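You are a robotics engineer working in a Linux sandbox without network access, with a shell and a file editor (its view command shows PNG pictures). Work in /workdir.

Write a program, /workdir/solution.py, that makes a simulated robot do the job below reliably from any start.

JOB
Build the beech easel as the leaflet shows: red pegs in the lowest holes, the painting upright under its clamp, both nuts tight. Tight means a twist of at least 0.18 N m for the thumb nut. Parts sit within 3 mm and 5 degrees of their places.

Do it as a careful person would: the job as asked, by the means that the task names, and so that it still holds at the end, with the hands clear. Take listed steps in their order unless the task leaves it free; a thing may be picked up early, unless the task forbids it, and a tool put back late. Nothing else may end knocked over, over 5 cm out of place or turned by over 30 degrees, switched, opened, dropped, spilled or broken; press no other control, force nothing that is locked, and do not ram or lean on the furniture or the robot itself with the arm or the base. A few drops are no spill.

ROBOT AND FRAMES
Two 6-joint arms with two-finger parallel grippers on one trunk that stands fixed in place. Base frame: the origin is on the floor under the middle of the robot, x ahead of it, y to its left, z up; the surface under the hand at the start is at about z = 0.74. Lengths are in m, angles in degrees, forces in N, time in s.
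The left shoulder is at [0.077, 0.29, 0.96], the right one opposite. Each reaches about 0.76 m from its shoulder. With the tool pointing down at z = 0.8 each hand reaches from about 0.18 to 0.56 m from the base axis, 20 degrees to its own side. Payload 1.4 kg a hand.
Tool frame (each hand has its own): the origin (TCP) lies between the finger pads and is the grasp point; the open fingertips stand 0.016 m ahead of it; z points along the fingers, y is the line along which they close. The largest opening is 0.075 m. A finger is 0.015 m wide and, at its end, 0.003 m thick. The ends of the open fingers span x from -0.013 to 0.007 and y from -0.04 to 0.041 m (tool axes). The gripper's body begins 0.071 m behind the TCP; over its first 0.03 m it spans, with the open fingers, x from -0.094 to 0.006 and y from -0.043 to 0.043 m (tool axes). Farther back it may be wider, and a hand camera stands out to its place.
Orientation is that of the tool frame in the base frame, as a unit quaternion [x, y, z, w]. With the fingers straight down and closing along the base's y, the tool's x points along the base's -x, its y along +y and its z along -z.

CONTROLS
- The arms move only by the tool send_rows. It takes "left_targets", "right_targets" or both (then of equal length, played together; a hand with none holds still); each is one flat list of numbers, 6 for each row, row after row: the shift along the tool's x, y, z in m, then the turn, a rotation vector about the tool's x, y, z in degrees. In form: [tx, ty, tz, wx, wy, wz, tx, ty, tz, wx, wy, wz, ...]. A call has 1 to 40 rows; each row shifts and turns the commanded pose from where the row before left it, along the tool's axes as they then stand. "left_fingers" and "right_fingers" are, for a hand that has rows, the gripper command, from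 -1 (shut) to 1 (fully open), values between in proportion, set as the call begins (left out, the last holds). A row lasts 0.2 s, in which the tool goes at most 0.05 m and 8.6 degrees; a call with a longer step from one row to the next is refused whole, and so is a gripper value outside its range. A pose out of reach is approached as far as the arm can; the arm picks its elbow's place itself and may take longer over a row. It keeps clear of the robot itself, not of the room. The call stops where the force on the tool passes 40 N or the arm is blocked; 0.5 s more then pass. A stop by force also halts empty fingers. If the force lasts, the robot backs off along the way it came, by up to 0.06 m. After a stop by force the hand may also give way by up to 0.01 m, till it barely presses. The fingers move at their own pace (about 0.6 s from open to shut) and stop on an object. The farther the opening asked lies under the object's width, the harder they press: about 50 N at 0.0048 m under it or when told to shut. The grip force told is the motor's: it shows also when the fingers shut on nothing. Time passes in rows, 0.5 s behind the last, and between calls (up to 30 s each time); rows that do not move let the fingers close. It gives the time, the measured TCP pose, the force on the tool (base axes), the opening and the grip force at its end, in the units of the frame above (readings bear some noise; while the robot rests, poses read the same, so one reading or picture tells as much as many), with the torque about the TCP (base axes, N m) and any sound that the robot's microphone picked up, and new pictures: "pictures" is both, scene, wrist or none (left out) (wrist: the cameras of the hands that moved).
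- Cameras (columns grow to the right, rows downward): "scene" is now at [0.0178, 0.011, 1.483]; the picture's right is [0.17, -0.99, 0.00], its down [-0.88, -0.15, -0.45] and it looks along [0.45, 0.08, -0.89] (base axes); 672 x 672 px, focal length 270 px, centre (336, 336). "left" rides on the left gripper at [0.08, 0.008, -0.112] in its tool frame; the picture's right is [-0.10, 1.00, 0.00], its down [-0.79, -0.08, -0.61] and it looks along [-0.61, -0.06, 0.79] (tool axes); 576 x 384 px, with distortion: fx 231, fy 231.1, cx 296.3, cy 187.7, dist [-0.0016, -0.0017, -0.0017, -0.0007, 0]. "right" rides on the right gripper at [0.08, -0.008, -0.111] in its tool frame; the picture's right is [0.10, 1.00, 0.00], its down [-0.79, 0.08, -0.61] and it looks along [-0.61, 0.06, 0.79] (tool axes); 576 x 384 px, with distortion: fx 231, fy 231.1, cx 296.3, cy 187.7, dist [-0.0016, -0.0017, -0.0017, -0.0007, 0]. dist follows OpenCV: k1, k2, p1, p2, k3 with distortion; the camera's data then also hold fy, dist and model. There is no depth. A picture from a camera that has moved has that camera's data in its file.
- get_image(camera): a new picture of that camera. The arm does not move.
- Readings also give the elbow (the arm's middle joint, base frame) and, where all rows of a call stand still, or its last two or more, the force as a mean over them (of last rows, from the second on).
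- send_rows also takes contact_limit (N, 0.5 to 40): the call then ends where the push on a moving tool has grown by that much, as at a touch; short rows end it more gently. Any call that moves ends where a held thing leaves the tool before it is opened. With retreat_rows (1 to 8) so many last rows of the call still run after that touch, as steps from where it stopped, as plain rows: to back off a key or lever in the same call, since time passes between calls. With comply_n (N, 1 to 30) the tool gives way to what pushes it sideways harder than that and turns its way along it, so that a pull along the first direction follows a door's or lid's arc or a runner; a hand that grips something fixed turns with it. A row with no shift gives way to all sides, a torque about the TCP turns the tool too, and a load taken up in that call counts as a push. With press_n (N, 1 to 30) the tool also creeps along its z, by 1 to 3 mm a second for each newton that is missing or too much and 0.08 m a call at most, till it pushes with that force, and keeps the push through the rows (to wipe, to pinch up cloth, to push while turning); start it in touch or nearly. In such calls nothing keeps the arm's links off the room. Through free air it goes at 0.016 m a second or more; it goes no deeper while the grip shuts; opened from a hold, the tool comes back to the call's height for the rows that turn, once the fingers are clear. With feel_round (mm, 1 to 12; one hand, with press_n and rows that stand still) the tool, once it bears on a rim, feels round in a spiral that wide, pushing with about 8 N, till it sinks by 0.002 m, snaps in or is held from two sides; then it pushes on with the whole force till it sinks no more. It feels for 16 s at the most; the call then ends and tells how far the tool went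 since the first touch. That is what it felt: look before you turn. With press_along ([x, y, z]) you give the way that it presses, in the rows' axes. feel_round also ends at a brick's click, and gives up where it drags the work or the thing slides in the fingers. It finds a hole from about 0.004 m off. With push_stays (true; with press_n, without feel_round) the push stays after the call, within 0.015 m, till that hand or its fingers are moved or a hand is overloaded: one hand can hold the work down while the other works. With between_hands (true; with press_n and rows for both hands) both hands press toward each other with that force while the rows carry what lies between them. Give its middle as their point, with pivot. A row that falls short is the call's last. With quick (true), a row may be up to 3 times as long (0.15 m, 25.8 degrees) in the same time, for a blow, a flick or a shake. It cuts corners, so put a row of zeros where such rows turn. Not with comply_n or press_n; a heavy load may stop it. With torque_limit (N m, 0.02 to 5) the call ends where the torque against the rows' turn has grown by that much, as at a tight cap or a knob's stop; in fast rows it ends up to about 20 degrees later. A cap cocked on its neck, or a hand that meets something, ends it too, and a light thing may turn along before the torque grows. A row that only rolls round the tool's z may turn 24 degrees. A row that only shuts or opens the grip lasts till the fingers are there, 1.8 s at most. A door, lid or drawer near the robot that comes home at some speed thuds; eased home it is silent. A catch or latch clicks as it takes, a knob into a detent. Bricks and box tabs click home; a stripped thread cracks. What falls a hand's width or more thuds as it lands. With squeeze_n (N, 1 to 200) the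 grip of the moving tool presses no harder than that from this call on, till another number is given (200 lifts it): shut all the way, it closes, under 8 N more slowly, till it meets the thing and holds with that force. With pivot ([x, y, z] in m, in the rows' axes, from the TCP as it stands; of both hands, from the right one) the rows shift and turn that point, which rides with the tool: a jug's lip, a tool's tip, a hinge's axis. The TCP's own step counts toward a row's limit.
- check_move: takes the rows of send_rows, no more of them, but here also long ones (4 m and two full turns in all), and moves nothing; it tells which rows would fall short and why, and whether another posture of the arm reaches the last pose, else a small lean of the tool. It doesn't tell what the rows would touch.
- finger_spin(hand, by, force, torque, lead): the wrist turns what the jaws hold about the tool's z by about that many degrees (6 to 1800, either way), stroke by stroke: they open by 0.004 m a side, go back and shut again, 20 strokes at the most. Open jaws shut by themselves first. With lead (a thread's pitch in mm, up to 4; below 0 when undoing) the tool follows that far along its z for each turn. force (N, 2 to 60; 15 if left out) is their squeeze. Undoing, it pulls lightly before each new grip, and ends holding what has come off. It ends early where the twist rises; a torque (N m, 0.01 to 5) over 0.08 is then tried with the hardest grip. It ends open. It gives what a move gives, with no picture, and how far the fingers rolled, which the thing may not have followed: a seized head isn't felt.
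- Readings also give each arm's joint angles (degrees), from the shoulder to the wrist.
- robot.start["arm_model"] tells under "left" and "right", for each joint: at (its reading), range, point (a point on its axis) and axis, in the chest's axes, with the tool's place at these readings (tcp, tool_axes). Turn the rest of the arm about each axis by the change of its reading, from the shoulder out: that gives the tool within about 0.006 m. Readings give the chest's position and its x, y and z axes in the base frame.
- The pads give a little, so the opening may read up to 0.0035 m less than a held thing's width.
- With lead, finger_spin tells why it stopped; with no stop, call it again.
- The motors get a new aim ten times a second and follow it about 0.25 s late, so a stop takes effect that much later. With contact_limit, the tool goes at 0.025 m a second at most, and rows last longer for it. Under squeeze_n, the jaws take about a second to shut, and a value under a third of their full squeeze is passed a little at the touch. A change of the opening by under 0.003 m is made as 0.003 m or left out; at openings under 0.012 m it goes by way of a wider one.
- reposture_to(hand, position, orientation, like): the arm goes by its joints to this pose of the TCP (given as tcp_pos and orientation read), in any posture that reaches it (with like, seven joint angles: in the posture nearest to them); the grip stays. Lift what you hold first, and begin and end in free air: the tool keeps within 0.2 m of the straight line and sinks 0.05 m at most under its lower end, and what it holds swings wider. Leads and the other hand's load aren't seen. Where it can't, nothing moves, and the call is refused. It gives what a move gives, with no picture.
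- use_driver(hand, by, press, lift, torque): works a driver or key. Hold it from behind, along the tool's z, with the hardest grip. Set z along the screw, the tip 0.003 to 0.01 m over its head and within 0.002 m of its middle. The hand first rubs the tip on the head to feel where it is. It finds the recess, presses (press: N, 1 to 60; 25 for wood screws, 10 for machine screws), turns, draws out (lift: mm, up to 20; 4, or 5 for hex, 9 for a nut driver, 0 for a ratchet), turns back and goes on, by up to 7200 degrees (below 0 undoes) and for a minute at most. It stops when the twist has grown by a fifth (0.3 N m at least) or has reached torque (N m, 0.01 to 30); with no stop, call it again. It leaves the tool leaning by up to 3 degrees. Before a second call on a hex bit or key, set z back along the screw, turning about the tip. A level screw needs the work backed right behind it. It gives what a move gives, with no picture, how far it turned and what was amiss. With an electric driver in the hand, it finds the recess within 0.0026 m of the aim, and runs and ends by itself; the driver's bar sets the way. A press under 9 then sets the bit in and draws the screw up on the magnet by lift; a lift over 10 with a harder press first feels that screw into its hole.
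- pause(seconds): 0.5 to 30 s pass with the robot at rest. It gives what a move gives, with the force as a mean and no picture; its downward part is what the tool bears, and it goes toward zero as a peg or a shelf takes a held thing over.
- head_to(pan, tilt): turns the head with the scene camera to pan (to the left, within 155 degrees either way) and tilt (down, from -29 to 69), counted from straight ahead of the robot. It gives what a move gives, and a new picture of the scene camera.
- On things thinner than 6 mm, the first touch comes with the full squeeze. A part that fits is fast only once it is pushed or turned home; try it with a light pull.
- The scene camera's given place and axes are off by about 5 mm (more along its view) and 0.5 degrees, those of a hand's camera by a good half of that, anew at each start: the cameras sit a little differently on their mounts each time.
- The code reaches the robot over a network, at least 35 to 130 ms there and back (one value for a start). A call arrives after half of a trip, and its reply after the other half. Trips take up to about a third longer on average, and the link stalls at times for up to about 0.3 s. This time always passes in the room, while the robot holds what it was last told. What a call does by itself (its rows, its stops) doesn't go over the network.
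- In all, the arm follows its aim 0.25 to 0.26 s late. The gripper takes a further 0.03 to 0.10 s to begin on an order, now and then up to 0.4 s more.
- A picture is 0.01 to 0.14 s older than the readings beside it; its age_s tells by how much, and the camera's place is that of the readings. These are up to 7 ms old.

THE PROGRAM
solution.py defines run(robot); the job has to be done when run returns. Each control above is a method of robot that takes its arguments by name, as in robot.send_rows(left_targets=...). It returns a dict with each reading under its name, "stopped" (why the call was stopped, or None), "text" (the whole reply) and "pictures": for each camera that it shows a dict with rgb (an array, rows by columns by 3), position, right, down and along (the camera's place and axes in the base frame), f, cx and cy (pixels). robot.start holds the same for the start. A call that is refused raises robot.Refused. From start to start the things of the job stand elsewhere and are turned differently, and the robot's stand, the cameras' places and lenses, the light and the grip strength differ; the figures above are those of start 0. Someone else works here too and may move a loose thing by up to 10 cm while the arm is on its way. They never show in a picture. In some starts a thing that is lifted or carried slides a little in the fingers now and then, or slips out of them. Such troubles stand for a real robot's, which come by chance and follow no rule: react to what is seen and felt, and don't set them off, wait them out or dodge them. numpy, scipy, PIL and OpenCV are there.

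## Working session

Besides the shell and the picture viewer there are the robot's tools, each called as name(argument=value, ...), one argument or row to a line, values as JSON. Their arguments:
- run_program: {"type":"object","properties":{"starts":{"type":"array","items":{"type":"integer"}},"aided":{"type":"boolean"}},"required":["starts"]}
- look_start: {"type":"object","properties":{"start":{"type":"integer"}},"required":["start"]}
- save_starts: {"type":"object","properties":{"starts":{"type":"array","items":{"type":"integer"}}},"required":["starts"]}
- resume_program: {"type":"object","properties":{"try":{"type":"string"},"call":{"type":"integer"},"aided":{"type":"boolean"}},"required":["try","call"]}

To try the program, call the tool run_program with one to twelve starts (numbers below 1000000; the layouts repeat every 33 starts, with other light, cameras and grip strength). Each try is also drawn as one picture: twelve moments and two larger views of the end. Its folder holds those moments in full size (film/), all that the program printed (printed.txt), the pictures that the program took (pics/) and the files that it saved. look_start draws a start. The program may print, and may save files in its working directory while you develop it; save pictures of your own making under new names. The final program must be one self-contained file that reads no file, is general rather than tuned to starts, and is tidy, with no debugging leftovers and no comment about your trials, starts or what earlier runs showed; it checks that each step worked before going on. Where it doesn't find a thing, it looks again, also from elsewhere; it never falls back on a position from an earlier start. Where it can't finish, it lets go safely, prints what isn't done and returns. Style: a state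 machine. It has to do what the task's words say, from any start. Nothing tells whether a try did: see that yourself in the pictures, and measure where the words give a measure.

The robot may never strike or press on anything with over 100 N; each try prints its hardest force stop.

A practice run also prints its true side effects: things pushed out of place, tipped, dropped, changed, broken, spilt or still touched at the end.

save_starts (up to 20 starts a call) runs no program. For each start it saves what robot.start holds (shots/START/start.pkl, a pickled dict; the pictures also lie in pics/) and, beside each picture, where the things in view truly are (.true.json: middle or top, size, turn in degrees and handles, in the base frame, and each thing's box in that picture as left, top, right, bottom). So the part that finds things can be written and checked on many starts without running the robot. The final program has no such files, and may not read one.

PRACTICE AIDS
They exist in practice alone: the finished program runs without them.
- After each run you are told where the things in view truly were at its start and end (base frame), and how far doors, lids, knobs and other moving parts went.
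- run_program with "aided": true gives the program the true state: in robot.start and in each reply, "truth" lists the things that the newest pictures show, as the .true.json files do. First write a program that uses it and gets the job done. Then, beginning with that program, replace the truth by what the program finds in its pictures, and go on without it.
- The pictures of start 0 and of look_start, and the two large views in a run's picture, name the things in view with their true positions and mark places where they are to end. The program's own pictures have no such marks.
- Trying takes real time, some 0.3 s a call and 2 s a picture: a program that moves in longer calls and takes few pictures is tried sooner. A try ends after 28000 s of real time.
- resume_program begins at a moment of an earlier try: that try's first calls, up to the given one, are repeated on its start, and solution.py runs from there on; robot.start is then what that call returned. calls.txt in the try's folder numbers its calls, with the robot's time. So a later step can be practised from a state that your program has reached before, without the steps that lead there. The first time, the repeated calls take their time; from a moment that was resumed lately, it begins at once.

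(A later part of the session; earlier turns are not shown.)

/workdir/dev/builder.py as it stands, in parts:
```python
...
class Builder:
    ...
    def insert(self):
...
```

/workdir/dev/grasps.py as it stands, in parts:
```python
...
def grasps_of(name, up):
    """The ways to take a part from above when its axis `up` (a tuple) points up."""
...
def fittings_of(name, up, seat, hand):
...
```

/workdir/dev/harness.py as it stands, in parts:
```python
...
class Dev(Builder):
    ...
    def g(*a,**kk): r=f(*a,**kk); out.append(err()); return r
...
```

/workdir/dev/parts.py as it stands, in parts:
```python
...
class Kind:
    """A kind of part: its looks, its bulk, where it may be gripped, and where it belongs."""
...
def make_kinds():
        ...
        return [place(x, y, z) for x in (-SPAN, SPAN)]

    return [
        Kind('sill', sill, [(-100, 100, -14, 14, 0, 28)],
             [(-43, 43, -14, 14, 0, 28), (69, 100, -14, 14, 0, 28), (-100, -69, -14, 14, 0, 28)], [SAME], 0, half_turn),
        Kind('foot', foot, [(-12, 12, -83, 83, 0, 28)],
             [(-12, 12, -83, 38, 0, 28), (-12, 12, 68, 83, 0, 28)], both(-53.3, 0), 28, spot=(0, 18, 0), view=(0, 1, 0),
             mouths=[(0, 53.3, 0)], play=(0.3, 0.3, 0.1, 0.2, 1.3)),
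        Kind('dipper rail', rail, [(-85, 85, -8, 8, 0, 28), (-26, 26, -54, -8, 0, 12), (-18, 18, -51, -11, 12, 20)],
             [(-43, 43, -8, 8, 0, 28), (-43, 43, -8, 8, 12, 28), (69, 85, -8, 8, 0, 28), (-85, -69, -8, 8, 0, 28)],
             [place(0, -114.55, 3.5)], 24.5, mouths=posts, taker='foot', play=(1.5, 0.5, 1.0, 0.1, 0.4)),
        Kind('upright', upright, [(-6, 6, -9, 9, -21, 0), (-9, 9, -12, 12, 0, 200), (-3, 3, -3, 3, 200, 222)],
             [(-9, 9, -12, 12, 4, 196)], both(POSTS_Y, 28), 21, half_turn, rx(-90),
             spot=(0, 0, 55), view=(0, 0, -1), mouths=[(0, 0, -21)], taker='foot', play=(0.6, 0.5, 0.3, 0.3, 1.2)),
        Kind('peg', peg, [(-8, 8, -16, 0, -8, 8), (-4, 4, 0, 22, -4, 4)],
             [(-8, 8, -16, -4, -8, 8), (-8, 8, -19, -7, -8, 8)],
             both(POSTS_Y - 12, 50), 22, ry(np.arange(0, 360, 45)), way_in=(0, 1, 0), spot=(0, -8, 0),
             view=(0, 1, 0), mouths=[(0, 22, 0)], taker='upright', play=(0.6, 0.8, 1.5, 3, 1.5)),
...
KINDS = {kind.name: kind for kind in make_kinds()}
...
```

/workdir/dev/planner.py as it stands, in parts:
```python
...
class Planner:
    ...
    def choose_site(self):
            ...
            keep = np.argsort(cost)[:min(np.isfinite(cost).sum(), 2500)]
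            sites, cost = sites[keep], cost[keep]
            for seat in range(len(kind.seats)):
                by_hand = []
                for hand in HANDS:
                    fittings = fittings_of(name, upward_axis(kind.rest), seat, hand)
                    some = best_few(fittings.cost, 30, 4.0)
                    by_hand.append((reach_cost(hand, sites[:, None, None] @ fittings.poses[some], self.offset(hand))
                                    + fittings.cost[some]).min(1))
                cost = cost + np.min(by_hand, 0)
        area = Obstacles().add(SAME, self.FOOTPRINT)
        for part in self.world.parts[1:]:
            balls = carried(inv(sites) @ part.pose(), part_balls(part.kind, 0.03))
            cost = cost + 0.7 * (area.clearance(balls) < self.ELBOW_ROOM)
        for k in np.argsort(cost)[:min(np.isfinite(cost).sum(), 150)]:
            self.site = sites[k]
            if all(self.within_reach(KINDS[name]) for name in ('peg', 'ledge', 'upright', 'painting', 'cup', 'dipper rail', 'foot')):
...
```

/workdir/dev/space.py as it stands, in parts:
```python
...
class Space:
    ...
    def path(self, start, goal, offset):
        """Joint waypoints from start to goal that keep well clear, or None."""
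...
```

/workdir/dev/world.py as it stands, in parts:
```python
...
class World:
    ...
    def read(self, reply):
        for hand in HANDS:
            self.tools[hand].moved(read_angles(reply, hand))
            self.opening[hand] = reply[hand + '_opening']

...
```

```bash
cd /workdir/dev; cat builder.py harness.py mk.py e1.py t_plan.py show.sh view.py
```

```text
# ---------------------------------------------------------------- the job, as a state machine

class Builder:
    """Each state is a method that does one step and gives the next state."""

    def __init__(self, robot):
        self.world = World(robot.start)
        self.arms, self.planner = Arms(robot, self.world), Planner(self.world)
        self.move, self.state, self.troubles = None, self.survey, 0

    def run(self):
        while self.state:
            self.step()

    def step(self):
        try:
            self.state = self.state()
        except Trouble as trouble:
            print(f'Trouble: {trouble}.')
            self.troubles += 1
            self.state = self.recover if self.troubles < 4 else None

    # -------- helpers

    def look(self, reply, camera):
        return self.world.look(Picture(reply['pictures'][camera]), camera)

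    def space(self, hand, opening=None):
        world, held = self.world, self.world.held(hand)
        load = carried(held.local(), part_balls(held.kind)) if held else None
        other = whole_arm(OTHER[hand], world.tools[OTHER[hand]].angles())
        return Space(hand, opening or world.opening[hand], self.planner.obstacles(), load, other)

    def park(self, hand):
        if np.abs(self.world.tools[hand].angles() - parked(hand)).max() > 8:
            self.arms.travel(hand, self.space(hand), parked(hand))

    def reach(self, hand, pose, stand_off, opening=None):
        """Travels to the first of some steps back from a pose that is free and within reach, and looks."""
        space, tool = self.space(hand, opening), self.world.tools[hand]
        q = ik(hand, np.array([back(pose) for back in stand_off] + [pose]))
        good = joint_margin(q - tool.offset()) > 2
        good[good] = space.clearance(q[good]) > 0.012
        reply = self.arms.travel(hand, space, q[good.argmax() if good.any() else -1], opening=opening, pictures='wrist')
        return self.look(reply, hand)

    # -------- states

    def survey(self):
        return self.choose

    def choose(self):
        kind = next((kind for kind in KINDS.values() if self.planner.open_seats(kind)), None)
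        if kind is None:
            return None
        self.move = self.planner.next_move(kind)
        if self.move is None:
            raise Trouble(f'no way to take the {kind.name}')
        self.park(OTHER[self.move.hand])
        return self.approach

    def approach(self):
        move, hand = self.move, self.move.hand
        opening = float(min(move.grasp.width + move.slack[0], FULL_OPENING))
        above = self.planner.ways(move.part.pose(), move.grasp)[0]
        seen = self.reach(hand, above, [lambda T: shift(z=0.04) @ T @ shift(z=-0.01), lambda T: shift(z=0.02) @ T], opening)
        if seen.get(move.part, 1) > 0.28:
            above = self.planner.ways(move.part.pose(), move.grasp)[0]
            seen = self.look(self.arms.glide(hand, above, pictures='wrist'), hand)
        return self.take if seen.get(move.part, 1) > 0.28 else self.search

    def take(self):
        move, hand, part = self.move, self.move.hand, self.move.part
        tool, grip = self.world.tools[hand], part.pose() @ move.grasp.poses
        self.arms.glide(hand, grip @ shift(z=-move.grasp.overlap - 0.004), grip, stride=0.008)
        self.arms.settle(hand, grip, within(grip, (1.5, 1.5, 1.0), 1.5))
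        error = twist(grip, tool.pose()) * [1, 0, 1, 0, 1, 0]
        self.arms.grip(hand, 0.0, squeeze_n=part.kind.squeeze)
        if not -0.004 < self.world.opening[hand] - move.grasp.width < 0.002:
            raise Trouble(f'the {part.kind.name} is not between the fingers')
        doubt = spread((1.2, 0.3, 1.2), (0.7, 2.0, 0.5))
        part.fix(tool, inv(move.grasp.poses @ twisted(error)), doubt, np.zeros(3))
        self.look(self.arms.glide(hand, shift(z=Planner.LIFT) @ tool.pose(), pictures='wrist'), hand)
        return self.lay if move.seat is None or part is self.world.sill else self.offer

    def target(self):
        move = self.move
        return move.target if move.seat is None else self.planner.easel() @ move.target

    def holding_at(self, pose):
        """The tool's pose that puts the held part at a pose."""
        return pose @ inv(self.move.part.local())

    def lay(self):
        move, hand, part = self.move, self.move.hand, self.move.part
        self.reach(hand, self.holding_at(shift(z=0.02) @ self.target()), [lambda T: shift(z=0.015) @ T])
        self.arms.glide(hand, *[self.holding_at(shift(z=z) @ self.target()) for z in (0.01, -0.002)], stride=0.006, learn=False)
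        T = part.pose()
        level = at(T[:3, 3] * [1, 1, 0]) @ rz(heading((T @ inv(self.target()))[:3, 0])) @ at(self.target()[:3, 3] * [-1, -1, 0]) @ self.target()
        if move.seat is None:
            part.lay(level, on_table(1.5, 1.5))
        else:
            part.lay(level @ inv(move.target), on_table(1.5, 1.5))
            part.seat = move.seat
        return self.release

    def socket(self):
        """The easel's frame, shifted as the parts that are to take the held one stand."""
        move, easel = self.move, self.planner.easel()
        kind, seat = move.part.kind, move.part.kind.seats[move.seat]
        point = apply(seat, kind.mouth - kind.way_in * kind.entry)
        places = [apply(part.pose() @ inv(part.nominal), point) for part in self.world.parts
                  if part.kind.name == kind.taker and (len(kind.seats) == 1 or part.seat == move.seat)]
        return at(np.mean(places, 0) - apply(easel, point)) @ easel if places else easel

    def stance(self, easel, corner, step):
        """The tool's pose for a step of a route."""
        corner = apply(self.move.part.kind.seats[self.move.seat], corner * MM)
        tilt = about(corner, twisted(np.r_[NIL, np.radians(step.tilt)]))
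        return self.holding_at(easel @ at(np.array(step.offset) * MM) @ tilt @ self.move.target)

    def point(self, corner):
        """Where a corner of the held part is."""
        move = self.move
        return apply(move.part.pose() @ inv(move.target) @ move.part.kind.seats[move.seat], corner * MM)

    def offset(self, easel, corner):
        """How far a corner of the held part is from its place (mm)."""
        return apply(inv(easel @ self.move.part.kind.seats[self.move.seat]), self.point(corner)) / MM - corner

    def height(self):
        """How far the held part still has to go in (mm)."""
        kind = self.move.part.kind
        return (-self.offset(self.socket(), kind.mouths / MM) @ kind.way_in).max()

    def reach_step(self, easel, corner, step):
        way, wall = np.abs(self.move.part.kind.way_in), np.abs(step.wall)
        options = {'squeeze_n': step.squeeze} if step.squeeze else {}
        self.arms.settle(self.move.hand, self.stance(easel, corner, step),
                         within(easel, 0.9 - 0.3 * way + 0.5 * wall, (2, 2, 0.7)), self.point(corner), step.tries, **options)
        self.note(easel, corner, step)

    def note(self, easel, corner, step):
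        pass

    def offer(self):
        """Chooses a route that the arm can follow and brings the part to its beginning."""
        move, hand, kind = self.move, self.move.hand, self.move.part.kind
        tool, easel, routes, costs = self.world.tools[hand], self.socket(), routes_of(kind.name, move.seat), []
        space = Space(hand, self.world.opening[hand], self.planner.obstacles())
        for k, route in enumerate(routes):
            poses = np.array([self.stance(easel, stage.corner, step) for stage in route for step in stage.steps])
            cost = reach_cost(hand, poses, tool.offset())
            if np.isfinite(cost):
                cost += room_cost(space.clearance(ik(hand, poses)).min() + 0.003)
            lever = norm(self.point(route[0].corner) - tool.pose()[:3, 3])
            costs.append(min(cost, 50) + 3 * move.tried.count(k) + lever / 0.004)
        move.tried.append(int(np.argmin(costs)))
        self.route, self.engaged, self.repeats = list(routes[move.tried[-1]]), False, 0
        back = [at(-easel[:3, :3] @ kind.way_in * distance) for distance in (0.025, 0.012, 0.004)]
        if len(move.tried) == 1:
            first = self.stance(easel, self.route[0].corner, self.route[0].steps[0])
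            self.reach(hand, first, [lambda T, step=step: step @ T for step in back])
        return self.align

    def align(self):
        hand, kind, stage = self.move.hand, self.move.part.kind, self.route[0]
        self.arms.rebase(hand)
        easel = self.socket()
        above = at(-easel[:3, :3] @ kind.way_in * (0 if self.engaged else 0.004)) @ self.stance(easel, stage.corner, stage.steps[0])
        self.look(self.arms.glide(hand, above, stride=0.004, swing=1.5, pictures='wrist'), hand)
        return self.insert

    def insert(self):
        hand, stage, start = self.move.hand, self.route[0], self.socket()
        easel, learned = start, self.arms.learned[hand].copy()
        for step in stage.steps:
            self.reach_step(easel, stage.corner, step)
            beyond = np.clip(self.offset(easel, stage.corner) * step.wall - 0.5, -1.5, 8)
            easel = easel @ at(beyond * step.wall * MM)
        self.arms.learned[hand] = learned
        self.world.jolt(easel[:3, 3] - start[:3, 3])
        self.look(self.arms.grip(hand, 0.0, squeeze_n=self.move.part.kind.squeeze, pictures='wrist'), hand)
        self.note(self.socket(), stage.corner, None)
        if self.height() < stage.below:
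            self.route, self.engaged, self.repeats = self.route[1:], True, 0
            return self.align if self.route else self.seat
        self.repeats += 1
        return self.align if self.engaged and self.repeats < 5 else self.withdraw

    def seat(self):
        """Takes the entered part the rest of the way."""
        move, hand, part = self.move, self.move.hand, self.move.part
        mouth = part.kind.mouth / MM
        for push in (1.0, 2.5, 4.0):
            easel = self.socket()
            reply = self.arms.lean(hand, self.stance(easel, mouth, Step(NIL)), self.point(mouth),
                                   easel[:3, :3] @ part.kind.way_in * push, pictures='wrist')
            self.world.jolt(NIL)
            self.look(reply, hand)
            self.note(self.socket(), mouth, None)
            if self.height() < 1.8:
                part.fix(self.world.sill, move.target, part.kind.play, apply(move.target, part.kind.mouth))
                part.seat = move.seat
                return self.release
        raise Trouble(f'the {part.kind.name} does not go home')

    def withdraw(self):
        hand, kind, easel = self.move.hand, self.move.part.kind, self.socket()
        rise = kind.entry + 0.01 - self.height() * MM
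        self.arms.glide(hand, at(-easel[:3, :3] @ kind.way_in * rise) @ self.world.tools[hand].pose(), stride=0.004, learn=False)
        self.look(self.arms.grip(hand, None, pictures='wrist'), hand)
        if len(self.move.tried) >= 6:
            raise Trouble(f'the {kind.name} does not go in')
        return self.offer

    def release(self):
        move, hand = self.move, self.move.hand
        tool = self.world.tools[hand]
        self.arms.grip(hand, float(min(move.grasp.width + move.slack[1], FULL_OPENING)))
        self.look(self.arms.glide(hand, tool.pose() @ shift(z=-move.grasp.overlap - 0.008), stride=0.01, pictures='wrist'), hand)
        return self.choose

    def recover(self):
        move, hand, part = self.move, self.move.hand, self.move.part
        tool = self.world.tools[hand]
        if self.world.opening[hand] < move.grasp.width - 0.004:
            part.lay(part.pose(), on_table(20, 20))
        self.arms.grip(hand, float(min(move.grasp.width + move.slack[0], FULL_OPENING)))
        self.arms.glide(hand, shift(z=0.03) @ tool.pose())
        self.arms.rebase(hand)
        self.arms.grip(hand, None, pictures='wrist')
        return self.search


def run(robot):
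    Builder(robot).run()

import pickle,copyreg,os,time,zlib,traceback,base64,io
np.set_printoptions(precision=2,suppress=True,linewidth=200)
def _kind(n): return KINDS[n]
class _P(pickle.Pickler):
    def persistent_id(s,o):
        if isinstance(o,Kind): return ('k',o.name)
        if isinstance(o,Proxy): return ('r',)
        if isinstance(o,type) and globals().get(o.__name__) is o: return ('c',o.__name__)
        if type(o).__name__=='method': return ('m',o.__name__)
    def reducer_override(s,o):
        t=type(o)
        if globals().get(t.__name__) is t and not isinstance(o,type) and t.__module__==Kind.__module__ and hasattr(o,'__dict__'):
            return object.__new__,(t,),o.__dict__
        return NotImplemented
class _U(pickle.Unpickler):
    robot=None
    def persistent_load(s,p):
        return KINDS[p[1]] if p[0]=='k' else s.robot if p[0]=='r' else globals().get(p[1],Dev) if p[0]=='c' else p[1]
def freeze(b):
    f=io.BytesIO(); _P(f).dump(b); return zlib.compress(f.getvalue(),1)
def thaw(data,robot=None):
    u=_U(io.BytesIO(zlib.decompress(data))); u.robot=robot; b=u.load()
    if isinstance(getattr(b,'state',None),str): b.state=getattr(b,b.state,b.state)
    return b
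def pack(p):
    p=dict(p); p['rgb']=cv2.imencode('.png',np.ascontiguousarray(p['rgb'][:,:,:3]))[1]; return p
def unpack(p):
    p=dict(p); p['rgb']=cv2.imdecode(p['rgb'],1); return p
class Proxy:
    def __init__(s,robot,n=0): s.r,s.n,s.start,s.Refused,s.log,s.last,s.truth=robot,n,robot.start,robot.Refused,[],robot.start,robot.start.get('truth')
    def __getattr__(s,name):
        def f(**kw):
            s.n+=1
            try: r=getattr(s.r,name)(**kw)
            except s.Refused as e:
                print('  REFUSED',name,e); raise
            s.last=r
            if r.get('truth'): s.truth=r['truth']
            s.log.append((s.n,name,kw,{k:v for k,v in r.items() if k!='pictures'}))
            x=extra(r)
            if x: print('  #%d'%s.n,x)
            return r
        return f
def extra(r):
    return ' | '.join(l for l in r['text'].split('\n') if l and not l.startswith(('time_s','left_','right_','left joints','right joints','chest','head pan','picture','truth')))[:600]
def vec(t): return '%s mm %s deg'%((t[:3]*1000).round(1),np.degrees(t[3:]).round(1))
def truth_errors(w,truth):
    out=[]
    for p in w.parts:
        c=[t for t in truth if NAME.get(t['name'])==p.kind.name]
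        if p.found and c:
            t=min(c,key=lambda t:norm(p.middle()-t['centre'])); d=(p.middle()-t['centre'])*1000
            out.append((p,d,t))
    return out
class Dev(Builder):
    STOP=None; MAXCALLS=600; MAXTIME=900
    def run(self):
        R=self.arms.robot; n0,t0=R.n,time.time(); self.marks={}; LOOKS.clear(); marks={}
        try:
            while self.state:
                m=self.move
                print('#%d %.0fs %s %s'%(R.n,R.last['time_s'],self.state.__name__,'' if m is None or self.state.__name__=='choose' else '%s %s seat %s'%(m.part.kind.name,m.hand,m.seat)))
                marks[R.n,self.state.__name__]=freeze(self)
                if self.STOP and self.STOP(): break
                if R.n-n0>self.MAXCALLS or time.time()-t0>self.MAXTIME or len(marks)>600: print('CAP'); break
                self.step()
        except Exception: traceback.print_exc(file=__import__('sys').stdout)
        pickle.dump(dict(marks=marks,log=R.log,looks=LOOKS),open('log.pkl','wb'))
    def look(self,reply,camera,*a,**k):
        R=self.arms.robot
        if KEEP: LOOKS.append((R.n,camera,freeze(self),pack(reply['pictures'][camera]),reply.get('truth')))
        s=super().look(reply,camera,*a,**k); m=self.move
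        e=''
        if m and reply.get('truth'):
            e=' '.join('%s%s'%(p.kind.name[:4],d.round(1)) for p,d,t in truth_errors(self.world,reply['truth']) if p is m.part or (p is self.world.sill and p.seat is not None))
        print('  look#%d'%R.n,' '.join('%s:%.2f'%(p.kind.name[:4],v) for p,v in s.items() if v<0.45 or m and p is m.part),e)
        return s
    def note(self,easel,corner,step):
        m=self.move; R=self.arms.robot; t=np.degrees(Rotation.from_matrix((inv(easel)@m.part.pose()@inv(m.target))[:3,:3]).as_rotvec())
        f=lambda v:' '.join('%.1f'%x for x in v).replace('.0','')
        print('   #%d r%d'%(R.n,m.tried[-1]),(f(step.offset)+' / '+f(step.tilt)) if step else 'SEEN h=%.1f'%self.height(),' at',f(self.offset(easel,corner)),'/',f(t),' F',' '.join('%.0f'%x for x in easel[:3,:3].T@R.last[m.hand+'_wrist_force']))
_settle=Arms.settle
def settle(self,hand,pose,tolerance,point=None,*a,**k):
    t=self.world.tools[hand]; p=pose[:3,3] if point is None else point; out=[]; f=self.follow
    def err(): return (tolerance@twist(SAME,inv(at(p))@pose@inv(t.pose())@at(p)))
    out.append(err()); n=self.robot.n
    def g(*a,**kk): r=f(*a,**kk); out.append(err()); return r
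    self.follow=g
    try: r=_settle(self,hand,pose,tolerance,point,*a,**k)
    finally: del self.follow
    if point is None: print('  settle',' '.join('%.1f'%norm(e) for e in out),out[-1].round(1))
    return r
Arms.settle=settle
LOOKS=[]; KEEP=True
class Aided(Dev):
    def survey(self):
        w,R=self.world,self.arms.robot
        for h in HANDS:
            f=w.fit(Picture(R.start['pictures'][h]),h,[w.tools[h]]); f.accept()
        for h in HANDS: self.arms.rebase(h); self.park(h)
        r=self.arms.call('head_to',pan=0,tilt=58); from_truth(w,r['truth'],1.5)
        w.aim_head(Picture(r['pictures']['scene'])); self.look(r,'scene')
        x=min(p.middle()[0] for p in w.parts)
        w.table=np.array([[TABLE0,-0.58],[TABLE0+0.68,0.56]])
        lf=[t for t in r['truth'] if t['name']=='leaflet']
        c,yaw=(lf[0]['centre'],lf[0]['yaw']) if lf else ([max(TABLE0+0.55,0.72),-0.06,0],-90)
        w.furniture.add(shift(c[0],c[1],TABLE_Z)@rz(yaw),np.array([[[-0.21,0.21],[-0.097,0.097],[0,0.09]],[[-0.21,0.21],[-0.045,0.097],[0.09,0.18]],[[-0.21,0.21],[0.007,0.097],[0.18,0.265]]]),'leaflet')
        assert self.planner.choose_site()
        print('site',self.planner.site[:2,3],heading(self.planner.site[:3,1]))
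        return self.choose
    def search(self):
        w,p=self.world,self.move.part
        self.searches=getattr(self,'searches',0)+1
        if self.searches>5 or self.troubles: return None
        c=[T for k,T in true_poses(self.arms.robot.truth) if k is p.kind]
        o=[q for q in w.parts if q.kind is p.kind and q is not p]
        if o: c=[T for T in c if norm(apply(T,p.kind.shape.middle)-o[0].middle())>0.01]
        p.lay(c[0],on_table(1.5,1 if not p.kind.round else 0.01)); return self.choose
TABLE0=0.245
RESUME=None
def launch(robot,cls):
    if RESUME:
        n,data=RESUME; b=thaw(base64.b64decode(data),Proxy(robot,n)); b.__class__=cls; b.state=getattr(b,b.state.__name__)
        b.troubles=0
        if b.move and not hasattr(b.move,'tried'): b.move.tried=[]
    else: b=cls(Proxy(robot))
    b.run()
"""mk.py EXP [run call state]: builds solution.py from the modules, the harness and an experiment file."""
import sys,pickle,base64
MODS='head kin shapes parts eye belief space world finder grasps routes planner arms builder'.split()
import os
src=''.join(open(f'/workdir/dev/{m}.py').read() for m in MODS if os.path.exists(f'/workdir/dev/{m}.py'))
if sys.argv[1]!='final':
    src+=open('/workdir/dev/dbg.py').read()+open('/workdir/dev/harness.py').read()+open(f'/workdir/dev/{sys.argv[1]}.py').read()
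    if len(sys.argv)>2:
        marks=pickle.load(open(f'/workdir/runs/{sys.argv[2]}/log.pkl','rb'))['marks']
        keys=[k for k in marks if k[0]==int(sys.argv[3]) and (len(sys.argv)<5 or k[1]==sys.argv[4])]
        print(keys[0]); src+='\nRESUME=(%d,%r)\n'%(keys[0][0],base64.b64encode(marks[keys[0]]))
open('/workdir/solution.py','w').write(src)
class E(Aided):
    def STOP(self): return self.move and self.move.part.kind.name=='nut' and self.state.__name__=='insert'
def run(robot): launch(robot,E)
import os; os.environ['MODS']='head kin shapes parts eye belief space world grasps planner dbg'
from lib import *
import time,sys,lay,pickle
os.chdir('/workdir')
TAB=pickle.load(open('dev/tables.pkl','rb'))
def setup(s):
    st=pickle.load(open(f'shots/{s}/start.pkl','rb'))
    w=World(st); truth=lay.things(s); from_truth(w,truth)
    x0,x1,y0,y1=TAB[s]
    w.table=np.array([[x0,y0],[x0+0.68,y1]])
    lf=[t for t in truth if t['name']=='leaflet']
    c,yaw=(lf[0]['centre'],lf[0]['yaw']) if lf else ([max(x0+0.55,0.72),-0.06,0],-90)
    w.furniture.add(shift(c[0],c[1],TABLE_Z)@rz(yaw),np.array([[[-0.21,0.21],[-0.097,0.097],[0,0.09]],[[-0.21,0.21],[-0.045,0.097],[0.09,0.18]],[[-0.21,0.21],[0.007,0.097],[0.18,0.265]]]),'leaflet')
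    return w
def dry(s,verbose=False):
    w=setup(s); P=Planner(w); t=time.time()
    for p in w.parts:
        if not p.found: p.lay(shift(0.3,-0.55)@resting(p.kind,upward_axis(p.kind.rest)),on_table(1,1))
    ok=P.choose_site(); ts=time.time()-t
    if not ok: print(s,'NO SITE'); return
    log=[]
    for kind in KINDS.values():
        while P.open_seats(kind):
            t=time.time(); m=P.next_move(kind); dt=time.time()-t
            if m is None: log.append('FAIL %s'%kind.name); 
            if m is None or len(log)>30:
                p=next(p for p in w.parts if p.kind is kind and p.loose()); seat=P.open_seats(kind)[0]
                log[-1]+=str(p.middle()[:2].round(2))
                p.fix(None,P.site@kind.seats[seat],on_table(1,1)); p.seat=seat; continue
            if m.seat is None: m.part.lay(m.target,on_table(1,1)); log.append('(%s %s)'%(m.part.kind.name[:4],m.hand[0]))
            else:
                m.part.fix(None,P.easel()@m.target,on_table(1,1)); m.part.seat=m.seat; log.append('%s %s'%(kind.name[:4],m.hand[0]))
                if kind.name=='sill': w.sill.fix(None,P.site,on_table(1,1))
            if dt>3: log[-1]+='[%.0fs]'%dt
    print(s,'site',P.site[:2,3].round(2),heading(P.site[:3,1]).round(),'%.0fs'%ts,len(log),', '.join(log),flush=True)
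if __name__=='__main__':
    for s in map(int,sys.argv[1:]): dry(s)
#!/bin/bash
# show.sh RUN FROM [N]
awk -v n=$2 '{ if (!f && match($0,/^#[0-9]+/) && substr($0,2,RLENGTH-1)+0>=n) f=1 } f' /workdir/runs/$1/printed.txt | grep -v -E "^#.*(choose|take|release|approach|align|insert| seat .* seat)" | sed -e 's/ pain:0\.[0-9]*//' | cut -c1-170 | head -${3:-100}
import os; os.environ['MODS']=' '.join(m for m in 'head kin shapes parts eye belief space world finder grasps routes planner arms builder dbg harness'.split() if os.path.exists(f'/workdir/dev/{m}.py'))
from lib import *
from crop import sheet
import sys
_R={}
def RUN(r):
    if r not in _R: _R[r]=pickle.load(open(f'/workdir/runs/{r}/log.pkl','rb'))
    return _R[r]
def looked(r,n,k=0):
    n,cam,st,pic,truth=[l for l in RUN(r)['looks'] if l[0]==n][k]
    return thaw(st),cam,unpack(pic),truth
def mark(r,n): return thaw([v for k,v in RUN(r)['marks'].items() if k[0]==n][-1])
def show(r,n,z=2,box=None,k=0,raw=False):
    b,cam,pic,truth=looked(r,n,k); w=b.world; P=Picture(pic)
    if raw:
        x0,y0,x1,y1=box or (0,0,P.width,P.height)
        return cv2.resize((255*(P.rgb[y0:y1,x0:x1,::-1]/255)**0.8).astype(np.uint8),None,fx=z,fy=z,interpolation=cv2.INTER_CUBIC)
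    w.look(P,cam); w.belief.covariance=w.belief.covariance*1e-6; f=w.fit(P,cam,[p for p in w.parts if p.found]); return overlay(f,z,box)
if __name__=='__main__':
    r=sys.argv[1]; raw='raw' in sys.argv; ns=[int(a) for a in sys.argv[2:] if a.isdigit()]
    zoom='zoom' in sys.argv
    sheet([show(r,n,*( (3,(180,60,420,260)) if zoom else (1.4 if len(ns)>1 else 2,None)),raw=raw) for n in ns],min(len(ns),2))
```

```bash
cd /workdir/dev; cat lib.py dbg.py crop.py; ls old; grep -l feel_round old/* *.py 2>/dev/null; grep -l -i "feel" ../runs/*/printed.txt ../runs/*/calls.txt 2>/dev/null; ls ../runs
```

```text
import os
os.environ['OPENBLAS_NUM_THREADS']='1'
import os
for _f in os.environ.get('MODS','head kin shapes eye').split():
    exec(compile(open(f'/workdir/dev/{_f}.py').read(),f'/workdir/dev/{_f}.py','exec'))
np.set_printoptions(precision=3,suppress=True,linewidth=170)
NAME={'easel sill':'sill','easel foot':'foot','dipper rail':'dipper rail','dipper cup':'cup','easel upright':'upright','ledge peg':'peg','easel ledge':'ledge','small canvas painting':'painting','canvas clamp':'clamp','head rail':'head rail','thumb nut':'nut'}
def true_poses(truth):
    out=[]
    for t in truth:
        if t['name'] in NAME:
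            k=KINDS[NAME[t['name']]]; R=rz(t['yaw'])@k.rest
            out.append((k,at(np.array(t['centre'])-R[:3,:3]@k.shape.middle)@R))
    return out
def from_truth(world,truth,noise=0):
    rng=np.random.default_rng(1)
    for k,T in true_poses(truth):
        p=next(p for p in world.parts if p.kind is k and not p.found)
        if noise: T=shift(*rng.normal(0,noise*MM,2))@about(T[:3,3],rz(rng.normal(0,noise/2)))@T
        p.lay(T,on_table(max(noise,0.5),max(noise/2,0.5) if k.name not in('nut','cup') else 0.01))
def overlay(fit,z=2,box=None):
    pic,E=fit.picture,fit.final
    x0,y0,x1,y1=box or (0,0,pic.width,pic.height)
    im=cv2.resize((255*(pic.rgb[y0:y1,x0:x1,::-1]/255)**0.8).astype(np.uint8),None,fx=z,fy=z,interpolation=cv2.INTER_CUBIC)
    t,s=E.match(np.zeros(len(E.pixel)),1.0)
    for p,w in zip(E.pixel-[x0,y0],s):
        cv2.circle(im,tuple((((p+0.5)*z-0.5)*16).astype(int)),14,(0,255,0) if w>0.3 else (0,0,255),-1,cv2.LINE_AA,4)
    return im
import pickle,numpy as np,cv2
_L={}
def L(run):
    if run not in _L: _L[run]=pickle.load(open(f'/workdir/runs/{run}/log.pkl','rb'))
    return _L[run]
def C(run,i,x,y,w=120,h=90,z=4):
    im=cv2.copyMakeBorder(L(run)[i]['pic']['rgb'][:,:,::-1],100,100,100,100,cv2.BORDER_CONSTANT)
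    c=im[y-h//2+100:y+h//2+100,x-w//2+100:x+w//2+100]
    c=(255*(c/255.)**0.7).astype(np.uint8)
    return cv2.resize(c,None,fx=z,fy=z,interpolation=cv2.INTER_CUBIC)
def sheet(t,n=3,f='/tmp/a.png'):
    t=list(t)
    while len(t)%n: t.append(t[0]*0)
    cv2.imwrite(f,np.vstack([np.hstack(t[i:i+n]) for i in range(0,len(t),n)]))
arm0.py
armfit.py
base0.py
base1.py
crop.py
eye.py
fit0.py
fit1.py
g0.py
g1.py
g2.py
head.py
kin.py
kin0.py
lib.py
parts0.py
rect.py
shapes.py
e3.py
e4.py
e5.py
002_start1
004_start0
005_start1
006_start0
006_start1
007_start0
008_start0
009_start0
009_start1
010_start0
011_start0
012_start0
012_start1
012_start2
012_start3
012_start4
012_start5
013_start0
014_start0
014_start17
014_start19
014_start2
015_start0
016_start0
017_start0
018_start0
019_start0
020_start0
021_start0
022_start0
023_start0
024_start0
025_start0
026_start0
```

View /workdir/start0/pics/000_scene.png

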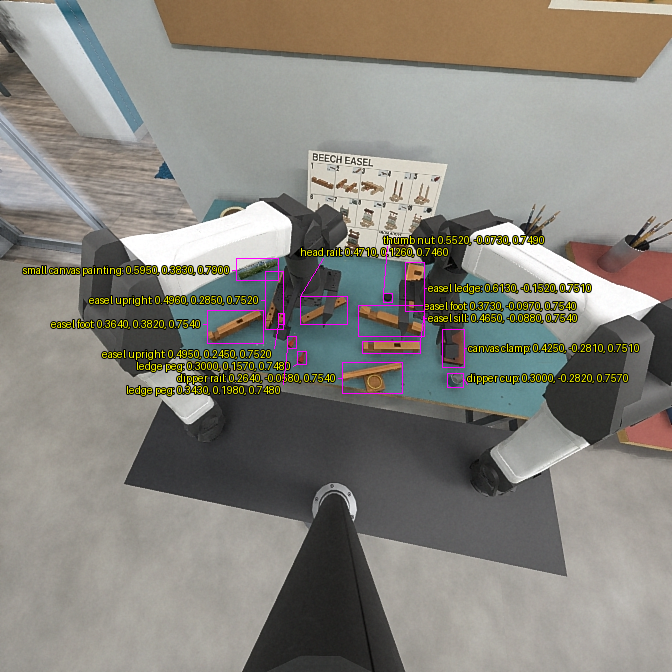

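```bash
cd /workdir/dev; cat e4.py | head -70; for r in 017 018 019 020 021 022 023; do echo == $r; grep -i -E "feel|sank|sink|drag|spiral|gave up" ../runs/${r}_start0/printed.txt | cut -c1-260 | head -8; done
```

```text
class X(Aided):
    def before(self,distance):
        move=self.move; kind=move.part.kind
        return self.holding_at(self.planner.easel() @ at(-kind.way_in * (kind.entry + distance)) @ move.target)
    def offer(self):
        move, hand, kind = self.move, self.move.hand, self.move.part.kind; before=self.before
        self.reach(hand, before(HOVER), [lambda T: shift(z=0.025) @ T, lambda T: shift(z=0.012) @ T])
        return self.align
    def align(self):
        move, hand, kind = self.move, self.move.hand, self.move.part.kind; before=self.before
        self.arms.rebase(hand)
        self.look(self.arms.glide(hand, before(HOVER), stride=0.01, pictures='wrist'), hand)
        self.arms.settle(hand, before(0.004), within(self.planner.easel(), 0.5 + 2.0 * np.abs(kind.way_in), (1, 1, 0.5)), self.mouth(),tries=6)
        return self.insert
    def err(self):
        move=self.move; T=self.target(); m=at(move.part.kind.mouth); E=at(np.zeros(3),move.target[:3,:3])
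        t=twist(T@m,move.part.pose()@m); R=move.target[:3,:3]
        return np.r_[R@t[:3],R@t[3:]]
    def tell(self,what,r=None):
        hand=self.move.hand
        print('  ',what,vec(self.err()),'' if r is None else (r[hand+'_wrist_force'],r[hand+'_grasp_force'],r['time_s']))
    def truths(self,r,*names):
        print('   T',[(t['name'][-6:],t['centre'],t['yaw'],t['tilt']) for t in r['truth'] if any(n in t['name'] for n in names) and norm(np.array(t['centre'][:2])-self.planner.easel()[:2,3])<0.16])
    def way(self): return (self.world.tools[self.move.hand].pose()[:3,:3].T@self.planner.easel()[:3,:3]@self.move.part.kind.way_in).tolist()
    def feel(self,n=10,w=4):
        hand=self.move.hand
        r=self.arms.call('send_rows',**{hand+'_targets':[0.0]*6*5},press_n=n,feel_round=w,press_along=self.way(),pictures='wrist')
        self.arms.aim[hand]=self.arms.readings(hand)
        self.tell('felt',r); self.look(r,hand); self.tell('seen'); return r
    def seated(self):
        move=self.move; move.part.fix(self.world.sill, move.target, spread(0.5, 1.0)); move.part.seat = move.seat
        return self.release
    def poise(self,gap=0.003,offset=(0,0,0),tilt=SAME,tries=10):
        move,hand,A=self.move,self.move.hand,self.arms; kind=move.part.kind; E=self.planner.easel()
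        way=E[:3,:3]@kind.way_in; J=A.levers(hand,self.mouth()); along=way@J[:3]
        j=np.argmax(np.abs(along)/norm(J[:3].T)*[1,1,1,1,1,0]); self.step1=np.eye(6)[j]/along[j]; d=J@self.step1
        rim=E@at(np.array(offset)*MM-kind.way_in*self.rim)@about(apply(move.target,kind.mouth),tilt)@move.target
        pose=fk(hand,ik(hand,self.holding_at(rim))-self.step1*gap)
        W=np.vstack([within(E,0.2,(1,1,0.5))@(np.eye(6)-np.outer(d,np.r_[way,0,0,0])),np.r_[way,0,0,0]/0.0012])
        A.settle(hand,pose,W,self.mouth(),tries=tries); self.d=d
        return j
    def height(self): return -self.err()[:3]@self.move.part.kind.way_in
    def plunge(self,depth=0.002,**k):
        hand,A=self.move.hand,self.arms; q=self.world.tools[hand].angles(); go=self.height()-self.rim+depth
        return A.follow(hand,q+self.step1*np.linspace(0,go,4)[1:,None],learn=False,**k)
_f=Arms.follow
def follow(self,hand,way,**k):
    q0=self.readings(hand); want=np.asarray(way)[-1]-self.world.tools[hand].offset()-q0
    r=_f(self,hand,way,**k)
    if len(way)==1: NUD.append((want,self.readings(hand)-q0))
    return r
NUD=[]
Arms.follow=follow
class E(X):
    def align(self):
        move,hand,A=self.move,self.move.hand,self.arms; tool=self.world.tools[hand]; self.rim=0.028
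        for off in [(0,0),(0,0),(0.7,0),(-0.7,0),(0,0.7),(0,-0.7),(0.7,0.7),(-0.7,-0.7)]:
            A.rebase(hand)
            self.look(A.glide(hand,self.before(0.004),stride=0.01,pictures='wrist'),hand)
            j=self.poise(offset=off+(0,)); self.tell('poised j%d %s'%(j+1,off))
            self.plunge(0.002); self.tell('plunged')
            if self.height()<0.0272:
                for z in (-0.007,-0.012,-0.017):
                    r=A.glide(hand,self.before(z),stride=0.004,learn=False); self.tell('aim %.0f'%(z*1000+28),r)
                    if self.height()>0.028+z+0.004: break
            r=A.grip(hand,None,pictures='wrist'); self.look(r,hand); self.tell('seen'); self.truths(r,'sill','foot')
            A.glide(hand,self.before(0.008),stride=0.006,learn=False)
        pickle.dump(NUD,open('nud.pkl','wb'))
def run(robot): launch(robot,E)
== 017
== 018
  #93 the right tool went since the first touch: [0.0018, 0.0007, -0.0065] | stopped in row 5 (right hand): it sank and bears again, or is held from two sides; the commanded pose is now the measured one
== 019
  #90 the right tool went since the first touch: [-0.0037, -0.0002, -0.0098] | stopped in row 5 (right hand): it sank and bears again, or is held from two sides; the commanded pose is now the measured one
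== 020
== 021
== 022
== 023
```

```bash
cd /workdir/dev; cat > /tmp/t1.py <<'E'
import os; os.environ['MODS']='head kin shapes parts eye belief space world grasps planner dbg'
import sys; sys.path.insert(0,'/workdir/dev')
from lib import *
k=KINDS['dipper rail']; g=grasps_of('dipper rail',(0.,0.,1.)); print(len(g.cost))
for p,c,o in zip(g.poses,g.cost,g.overlap): 
    if abs(p[2,2])>0.99: print((p[:3,3]*1000).round(1),p[:3,0].round(1),c.round(2),o)
E
python3 /tmp/t1.py
```

```text
146
[-35.8   0.   31.5] [-1.   0.  -0.1] 0.63 0.013049657888063518
[-35.   0.  31.] [-1.  0.  0.] 0.6 0.013000000000000001
[-34.2   0.   31.5] [-1.   0.   0.1] 0.63 0.013049657888063518
[34.2  0.  31.5] [-1.   0.  -0.1] 0.63 0.013049657888063518
[35.  0. 31.] [-1.  0.  0.] 0.6 0.013000000000000001
[35.8  0.  31.5] [-1.   0.   0.1] 0.63 0.013049657888063518
[-34.2   0.   31.5] [ 1.   0.  -0.1] 0.63 0.013049657888063518
[-35.   0.  31.] [1. 0. 0.] 0.6 0.013000000000000001
[-35.8   0.   31.5] [1.  0.  0.1] 0.63 0.013049657888063518
[35.8  0.  31.5] [ 1.   0.  -0.1] 0.63 0.013049657888063518
[35.  0. 31.] [1. 0. 0.] 0.6 0.013000000000000001
[34.2  0.  31.5] [1.  0.  0.1] 0.63 0.013049657888063518
[76.2  0.  21.5] [-1.   0.  -0.1] 2.95 0.02308785626349699
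[77.  0. 21.] [-1.  0.  0.] 2.93 0.023
[77.8  0.  21.5] [-1.   0.   0.1] 2.95 0.02308785626349699
[77.8  0.  21.5] [ 1.   0.  -0.1] 2.95 0.02308785626349699
[77.  0. 21.] [1. 0. 0.] 2.93 0.023
[76.2  0.  21.5] [1.  0.  0.1] 2.95 0.02308785626349699
[-77.8   0.   21.5] [-1.   0.  -0.1] 2.95 0.02308785626349699
[-77.   0.  21.] [-1.  0.  0.] 2.93 0.023
[-76.2   0.   21.5] [-1.   0.   0.1] 2.95 0.02308785626349699
[-76.2   0.   21.5] [ 1.   0.  -0.1] 2.95 0.02308785626349699
[-77.   0.  21.] [1. 0. 0.] 2.93 0.023
[-77.8   0.   21.5] [1.  0.  0.1] 2.95 0.02308785626349699
```

```bash
cd /workdir/dev; python3 - <<'E'
s=open('parts.py').read()
s=s.replace("""        Kind('dipper rail', rail, [(-85, 85, -8, 8, 0, 28), (-26, 26, -54, -8, 0, 12), (-18, 18, -51, -11, 12, 20)],
             [(-43, 43, -8, 8, 0, 28), (-43, 43, -8, 8, 12, 28), (69, 85, -8, 8, 0, 28), (-85, -69, -8, 8, 0, 28)],""",
"""        Kind('dipper rail', rail, [(-85, 85, -8, 8, 0, 28), (-26, 26, -54, -8, 0, 12), (-11, 11, -51, -11, 12, 20),
                                   (-19, 19, -44, -18, 12, 20)],
             [(x - 8, x + 8, -8, 8, 12, 28) for x in (-30, -25, 25, 30)] + [(x - 8, x + 8, -8, 8, 0, 28) for x in (-79, 79)],""")
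open('parts.py','w').write(s)
s=open('planner.py').read()
s=s.replace("+ fittings.cost[some]).min(1))","+ fittings.cost[some]).min(1, initial=np.inf))")
open('planner.py','w').write(s)
E
cat >> /tmp/t1.py <<'E'
f=fittings_of('dipper rail',(0.,0.,1.),0,'left'); print(len(f.cost))
for i in np.argsort(f.cost)[:12]: print((g.poses[f.grasp[i]][:3,3]*1000).round(1),g.poses[f.grasp[i]][:3,0].round(2),f.cost[i].round(2),f.slack[i])
E
python3 /tmp/t1.py | tail -13; time python3 t_plan.py 0 1
```

```text
68
[-32.3   0.   32. ] [-0.97  0.   -0.26] 1.32 0.009
[32.3  0.  32. ] [ 0.97  0.   -0.26] 1.32 0.009
[31.6  0.  31.8] [ 0.98  0.   -0.17] 1.41 0.009
[-31.6   0.   31.8] [-0.98  0.   -0.17] 1.41 0.009
[-33.1   0.   32.1] [-0.94  0.   -0.34] 1.47 0.009
[33.1  0.  32.1] [ 0.94  0.   -0.34] 1.47 0.009
[33.8  0.  32. ] [ 0.91  0.   -0.42] 1.65 0.009
[-33.8   0.   32. ] [-0.91  0.   -0.42] 1.65 0.009
[-30.8   0.   31.5] [-1.    0.   -0.09] 1.72 0.009
[30.8  0.  31.5] [ 1.    0.   -0.09] 1.72 0.009
[34.5  0.  31.9] [ 0.87  0.   -0.5 ] 1.87 0.009
[-34.5   0.   31.9] [-0.87  0.   -0.5 ] 1.87 0.009
0 site [0.3  0.18] 180.0 5s 27 (upri l), (upri l), (peg r), (peg l), (head l), sill r, foot l, (foot r), foot l, dipp l, upri l, upri l, peg l, (peg r), peg r, (ledg r), ledg r, (pain l), pain l, clam r, head l, (nut r), nut l, (nut r), nut l, (cup r), cup l
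1 site [ 0.26 -0.15] 170.0 2s 25 (foot l), (ledg r), (cup r), sill l, foot r, (foot l), foot r, (dipp l), dipp r, (upri l), upri r, (upri l), upri r, (peg l), peg r, (peg l), peg l, ledg l, (pain l), pain r, clam r, head l, nut r, nut r, cup r
real	0m50.702s
user	0m41.364s
sys	0m8.586s
```

```bash
cd /workdir; python3 dev/mk.py e1 026_start0 162 choose; sed -i 's/MAXCALLS=600; MAXTIME=900/MAXCALLS=900; MAXTIME=1200/' dev/harness.py; python3 dev/mk.py e1 026_start0 162 choose
```

```text
(162, 'choose')
(162, 'choose')
```

resume_program(
  try="026_start0",
  call=162,
  aided=true,
)

```text
start 0: the program ran to its end; ended at 715 s after 113 calls; force stops 0; side effects: none; picture: runs/027_start0/film.png
truly, at the start (base frame, m): easel sill middle [0.465, -0.088, 0.754], turned 79.0 degrees; easel foot middle [0.364, 0.382, 0.754], turned -140.0 degrees; easel foot middle [0.373, -0.097, 0.754], turned -171.0 degrees; dipper rail middle [0.264, -0.058, 0.754], turned -69.0 degrees; dipper cup middle [0.3, -0.282, 0.757], turned -91.0 degrees; easel upright middle [0.495, 0.245, 0.752], turned -91.0 degrees; ledge peg middle [0.3, 0.157, 0.748], turned -100.0 degrees; easel upright middle [0.496, 0.285, 0.752], turned -90.0 degrees; ledge peg middle [0.343, 0.198, 0.748], turned -107.0 degrees; easel ledge middle [0.613, -0.152, 0.751], turned 174.0 degrees; small canvas painting middle [0.595, 0.383, 0.79], turned -51.0 degrees; canvas clamp middle [0.425, -0.281, 0.751], turned -1.0 degrees; head rail middle [0.471, 0.126, 0.746], turned 130.0 degrees; thumb nut middle [0.552, -0.073, 0.749], turned -55.0 degrees; thumb nut middle [0.545, -0.253, 0.749], turned -137.0 degrees
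truly, at the end (base frame, m): easel sill middle [0.306, 0.168, 0.754], turned 90.0 degrees; easel foot middle [0.358, 0.113, 0.754], turned 90.0 degrees; easel foot middle [0.359, 0.225, 0.754], turned 90.0 degrees; dipper rail middle [0.442, 0.169, 0.757], turned 90.0 degrees; dipper cup middle [0.3, -0.282, 0.757], turned -91.0 degrees; easel upright middle [0.342, 0.225, 0.868], turned -90.0 degrees; ledge peg middle [0.395, 0.021, 0.748], turned -140.0 degrees; easel upright middle [0.492, 0.399, 0.749], turned 121.0 degrees; ledge peg middle [0.319, 0.021, 0.748], turned 120.0 degrees; easel ledge middle [0.613, -0.152, 0.751], turned 174.0 degrees; small canvas painting middle [0.595, 0.383, 0.79], turned -51.0 degrees; canvas clamp middle [0.425, -0.281, 0.751], turned -1.0 degrees; head rail middle [0.541, 0.197, 0.746], turned 101.0 degrees; thumb nut middle [0.552, -0.073, 0.749], turned -55.0 degrees; thumb nut middle [0.545, -0.253, 0.749], turned -137.0 degrees; masking tape roll middle [0.825, 0.55, 0.752], turned -90.0 degrees
ign upright left seat 1
  look#231 upri:0.79 sill[4.3 1.3 0. ] upri[4.7 0.7 0.9]
#231 623s insert upright left seat 1
   #233 r1 -2.7 3 24 / 9 12 -0  at -3 4.9 22.7 / 10.1 12.2 0.3  F 1 -2 -1
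   #236 r1 -2.7 3 19.7 / 9 12 -0  at -2.8 4.7 18.7 / 9.4 13.3 0.1  F -0 -0 0
   #238 r1 3 1.5 19.7 / 9 12 -0  at 3 1.1 19.2 / 8.8 12.8 -0.2  F -0 -1 -0
   #240 r1 1.2 -4.5 19.5 / 9 12 -0  at 2.3 -1.9 18.5 / 8.3 11.2 0.1  F -0 0 -1
   #242 r1 3 -2.5 16 / 5.4 7.2 -0  at 1 -3.2 16.7 / 5.3 7.6 -0.1  F -1 1 -0
   #243 r1 1.5 -1.5 11 / 1.3 1.8 -0  at -0.5 -5.7 15.9 / 0.8 2.2 -0.1  F 1 0 3
  look#244 upri:0.74 sill[5.2 2.5 0. ] upri[4.9 0.3 0.3]
   #244 r1 SEEN h=21.7  at 1.4 -7.5 21.4 / 0.5 2.3 0.1  F -0 -0 3
#244 648s withdraw upright left seat 1
  look#246 upri:0.75 sill[5.4 2.5 0. ] upri[4.8 0.4 1.3]
#246 651s offer upright left seat 1
#246 651s align upright left seat 1
  look#248 upri:0.82 sill[5.1 0.5 0. ] upri[ 4.6 -0.4  1.4]
#248 656s insert upright left seat 1
   #249 r3 2.7 3 24 / 9 -12 0  at 2.4 2.7 23.9 / 8.5 -12.5 0.5  F -1 1 -0
   #252 r3 2.7 3 19.7 / 9 -12 0  at 0.8 4.2 19 / 10.1 -10.7 -0.6  F -0 0 0
   #254 r3 -3 1.5 19.7 / 9 -12 0  at 0 3.1 19.7 / 9.6 -10.7 0.3  F 0 2 -1
   #256 r3 -1.2 -4.5 19.5 / 9 -12 0  at -1 -2.3 18.9 / 9.8 -9.3 -0.4  F 0 1 -1
   #258 r3 -3 -2.5 16 / 5.4 -7.2 0  at 0 -0.6 15 / 5.1 -8.9 0.3  F -0 -1 -1
   #259 r3 -1.5 -1.5 11 / 1.3 -1.8 0  at -1 -0.1 9 / 1.8 -2 0  F 1 -1 -1
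  look#260 upri:0.77 pain:0.44 sill[5.2 1.2 0. ] upri[6.4 0.2 0.5]
   #260 r3 SEEN h=14.0  at -0.1 2.3 13.4 / 2.2 -2 0.4  F -0 -1 -1
#260 679s seat upright left seat 1
  look#261 upri:0.82 pain:0.35 sill[4.9 0.8 0. ] upri[6.  0.4 0.2]
   #261 r3 SEEN h=0.5  at 0.6 1.5 0.5 / 0.4 -0.1 -0.4  F 0 1 3
#261 682s release upright left seat 1
  look#263 upri:0.76 pain:0.44 sill[5.1 0.9 0.1] upri[ 6.8 -0.1  0.6]
#263 685s choose 
#263 685s approach upright left seat 0
  look#265 upri:0.93 sill[5.4 0.5 0.1] upri[ 8.2 -1.4  0. ]
  look#266 upri:0.92 sill[5.4 0.6 0.1] upri[ 8.2 -1.4  0. ]
#266 700s take upright left seat 0
  settle 1.9 0.8 [-0.   0.2  0.5  0.1  0.6 -0. ]
  look#270 upri:0.95 sill[5.4 0.6 0.1] upri[ 8.3 -0.6  1.1]
#270 707s offer upright left seat 0
  #271 stopped in row 7 (left hand): the held thing left the tool; the commanded pose is now the measured one
Trouble: the left arm stopped: stopped in row 7 (left hand): the held thing left the tool; the commanded pose is now the measured one.
#271 710s recover upright left seat 0
#275 715s search upright left seat 0
```

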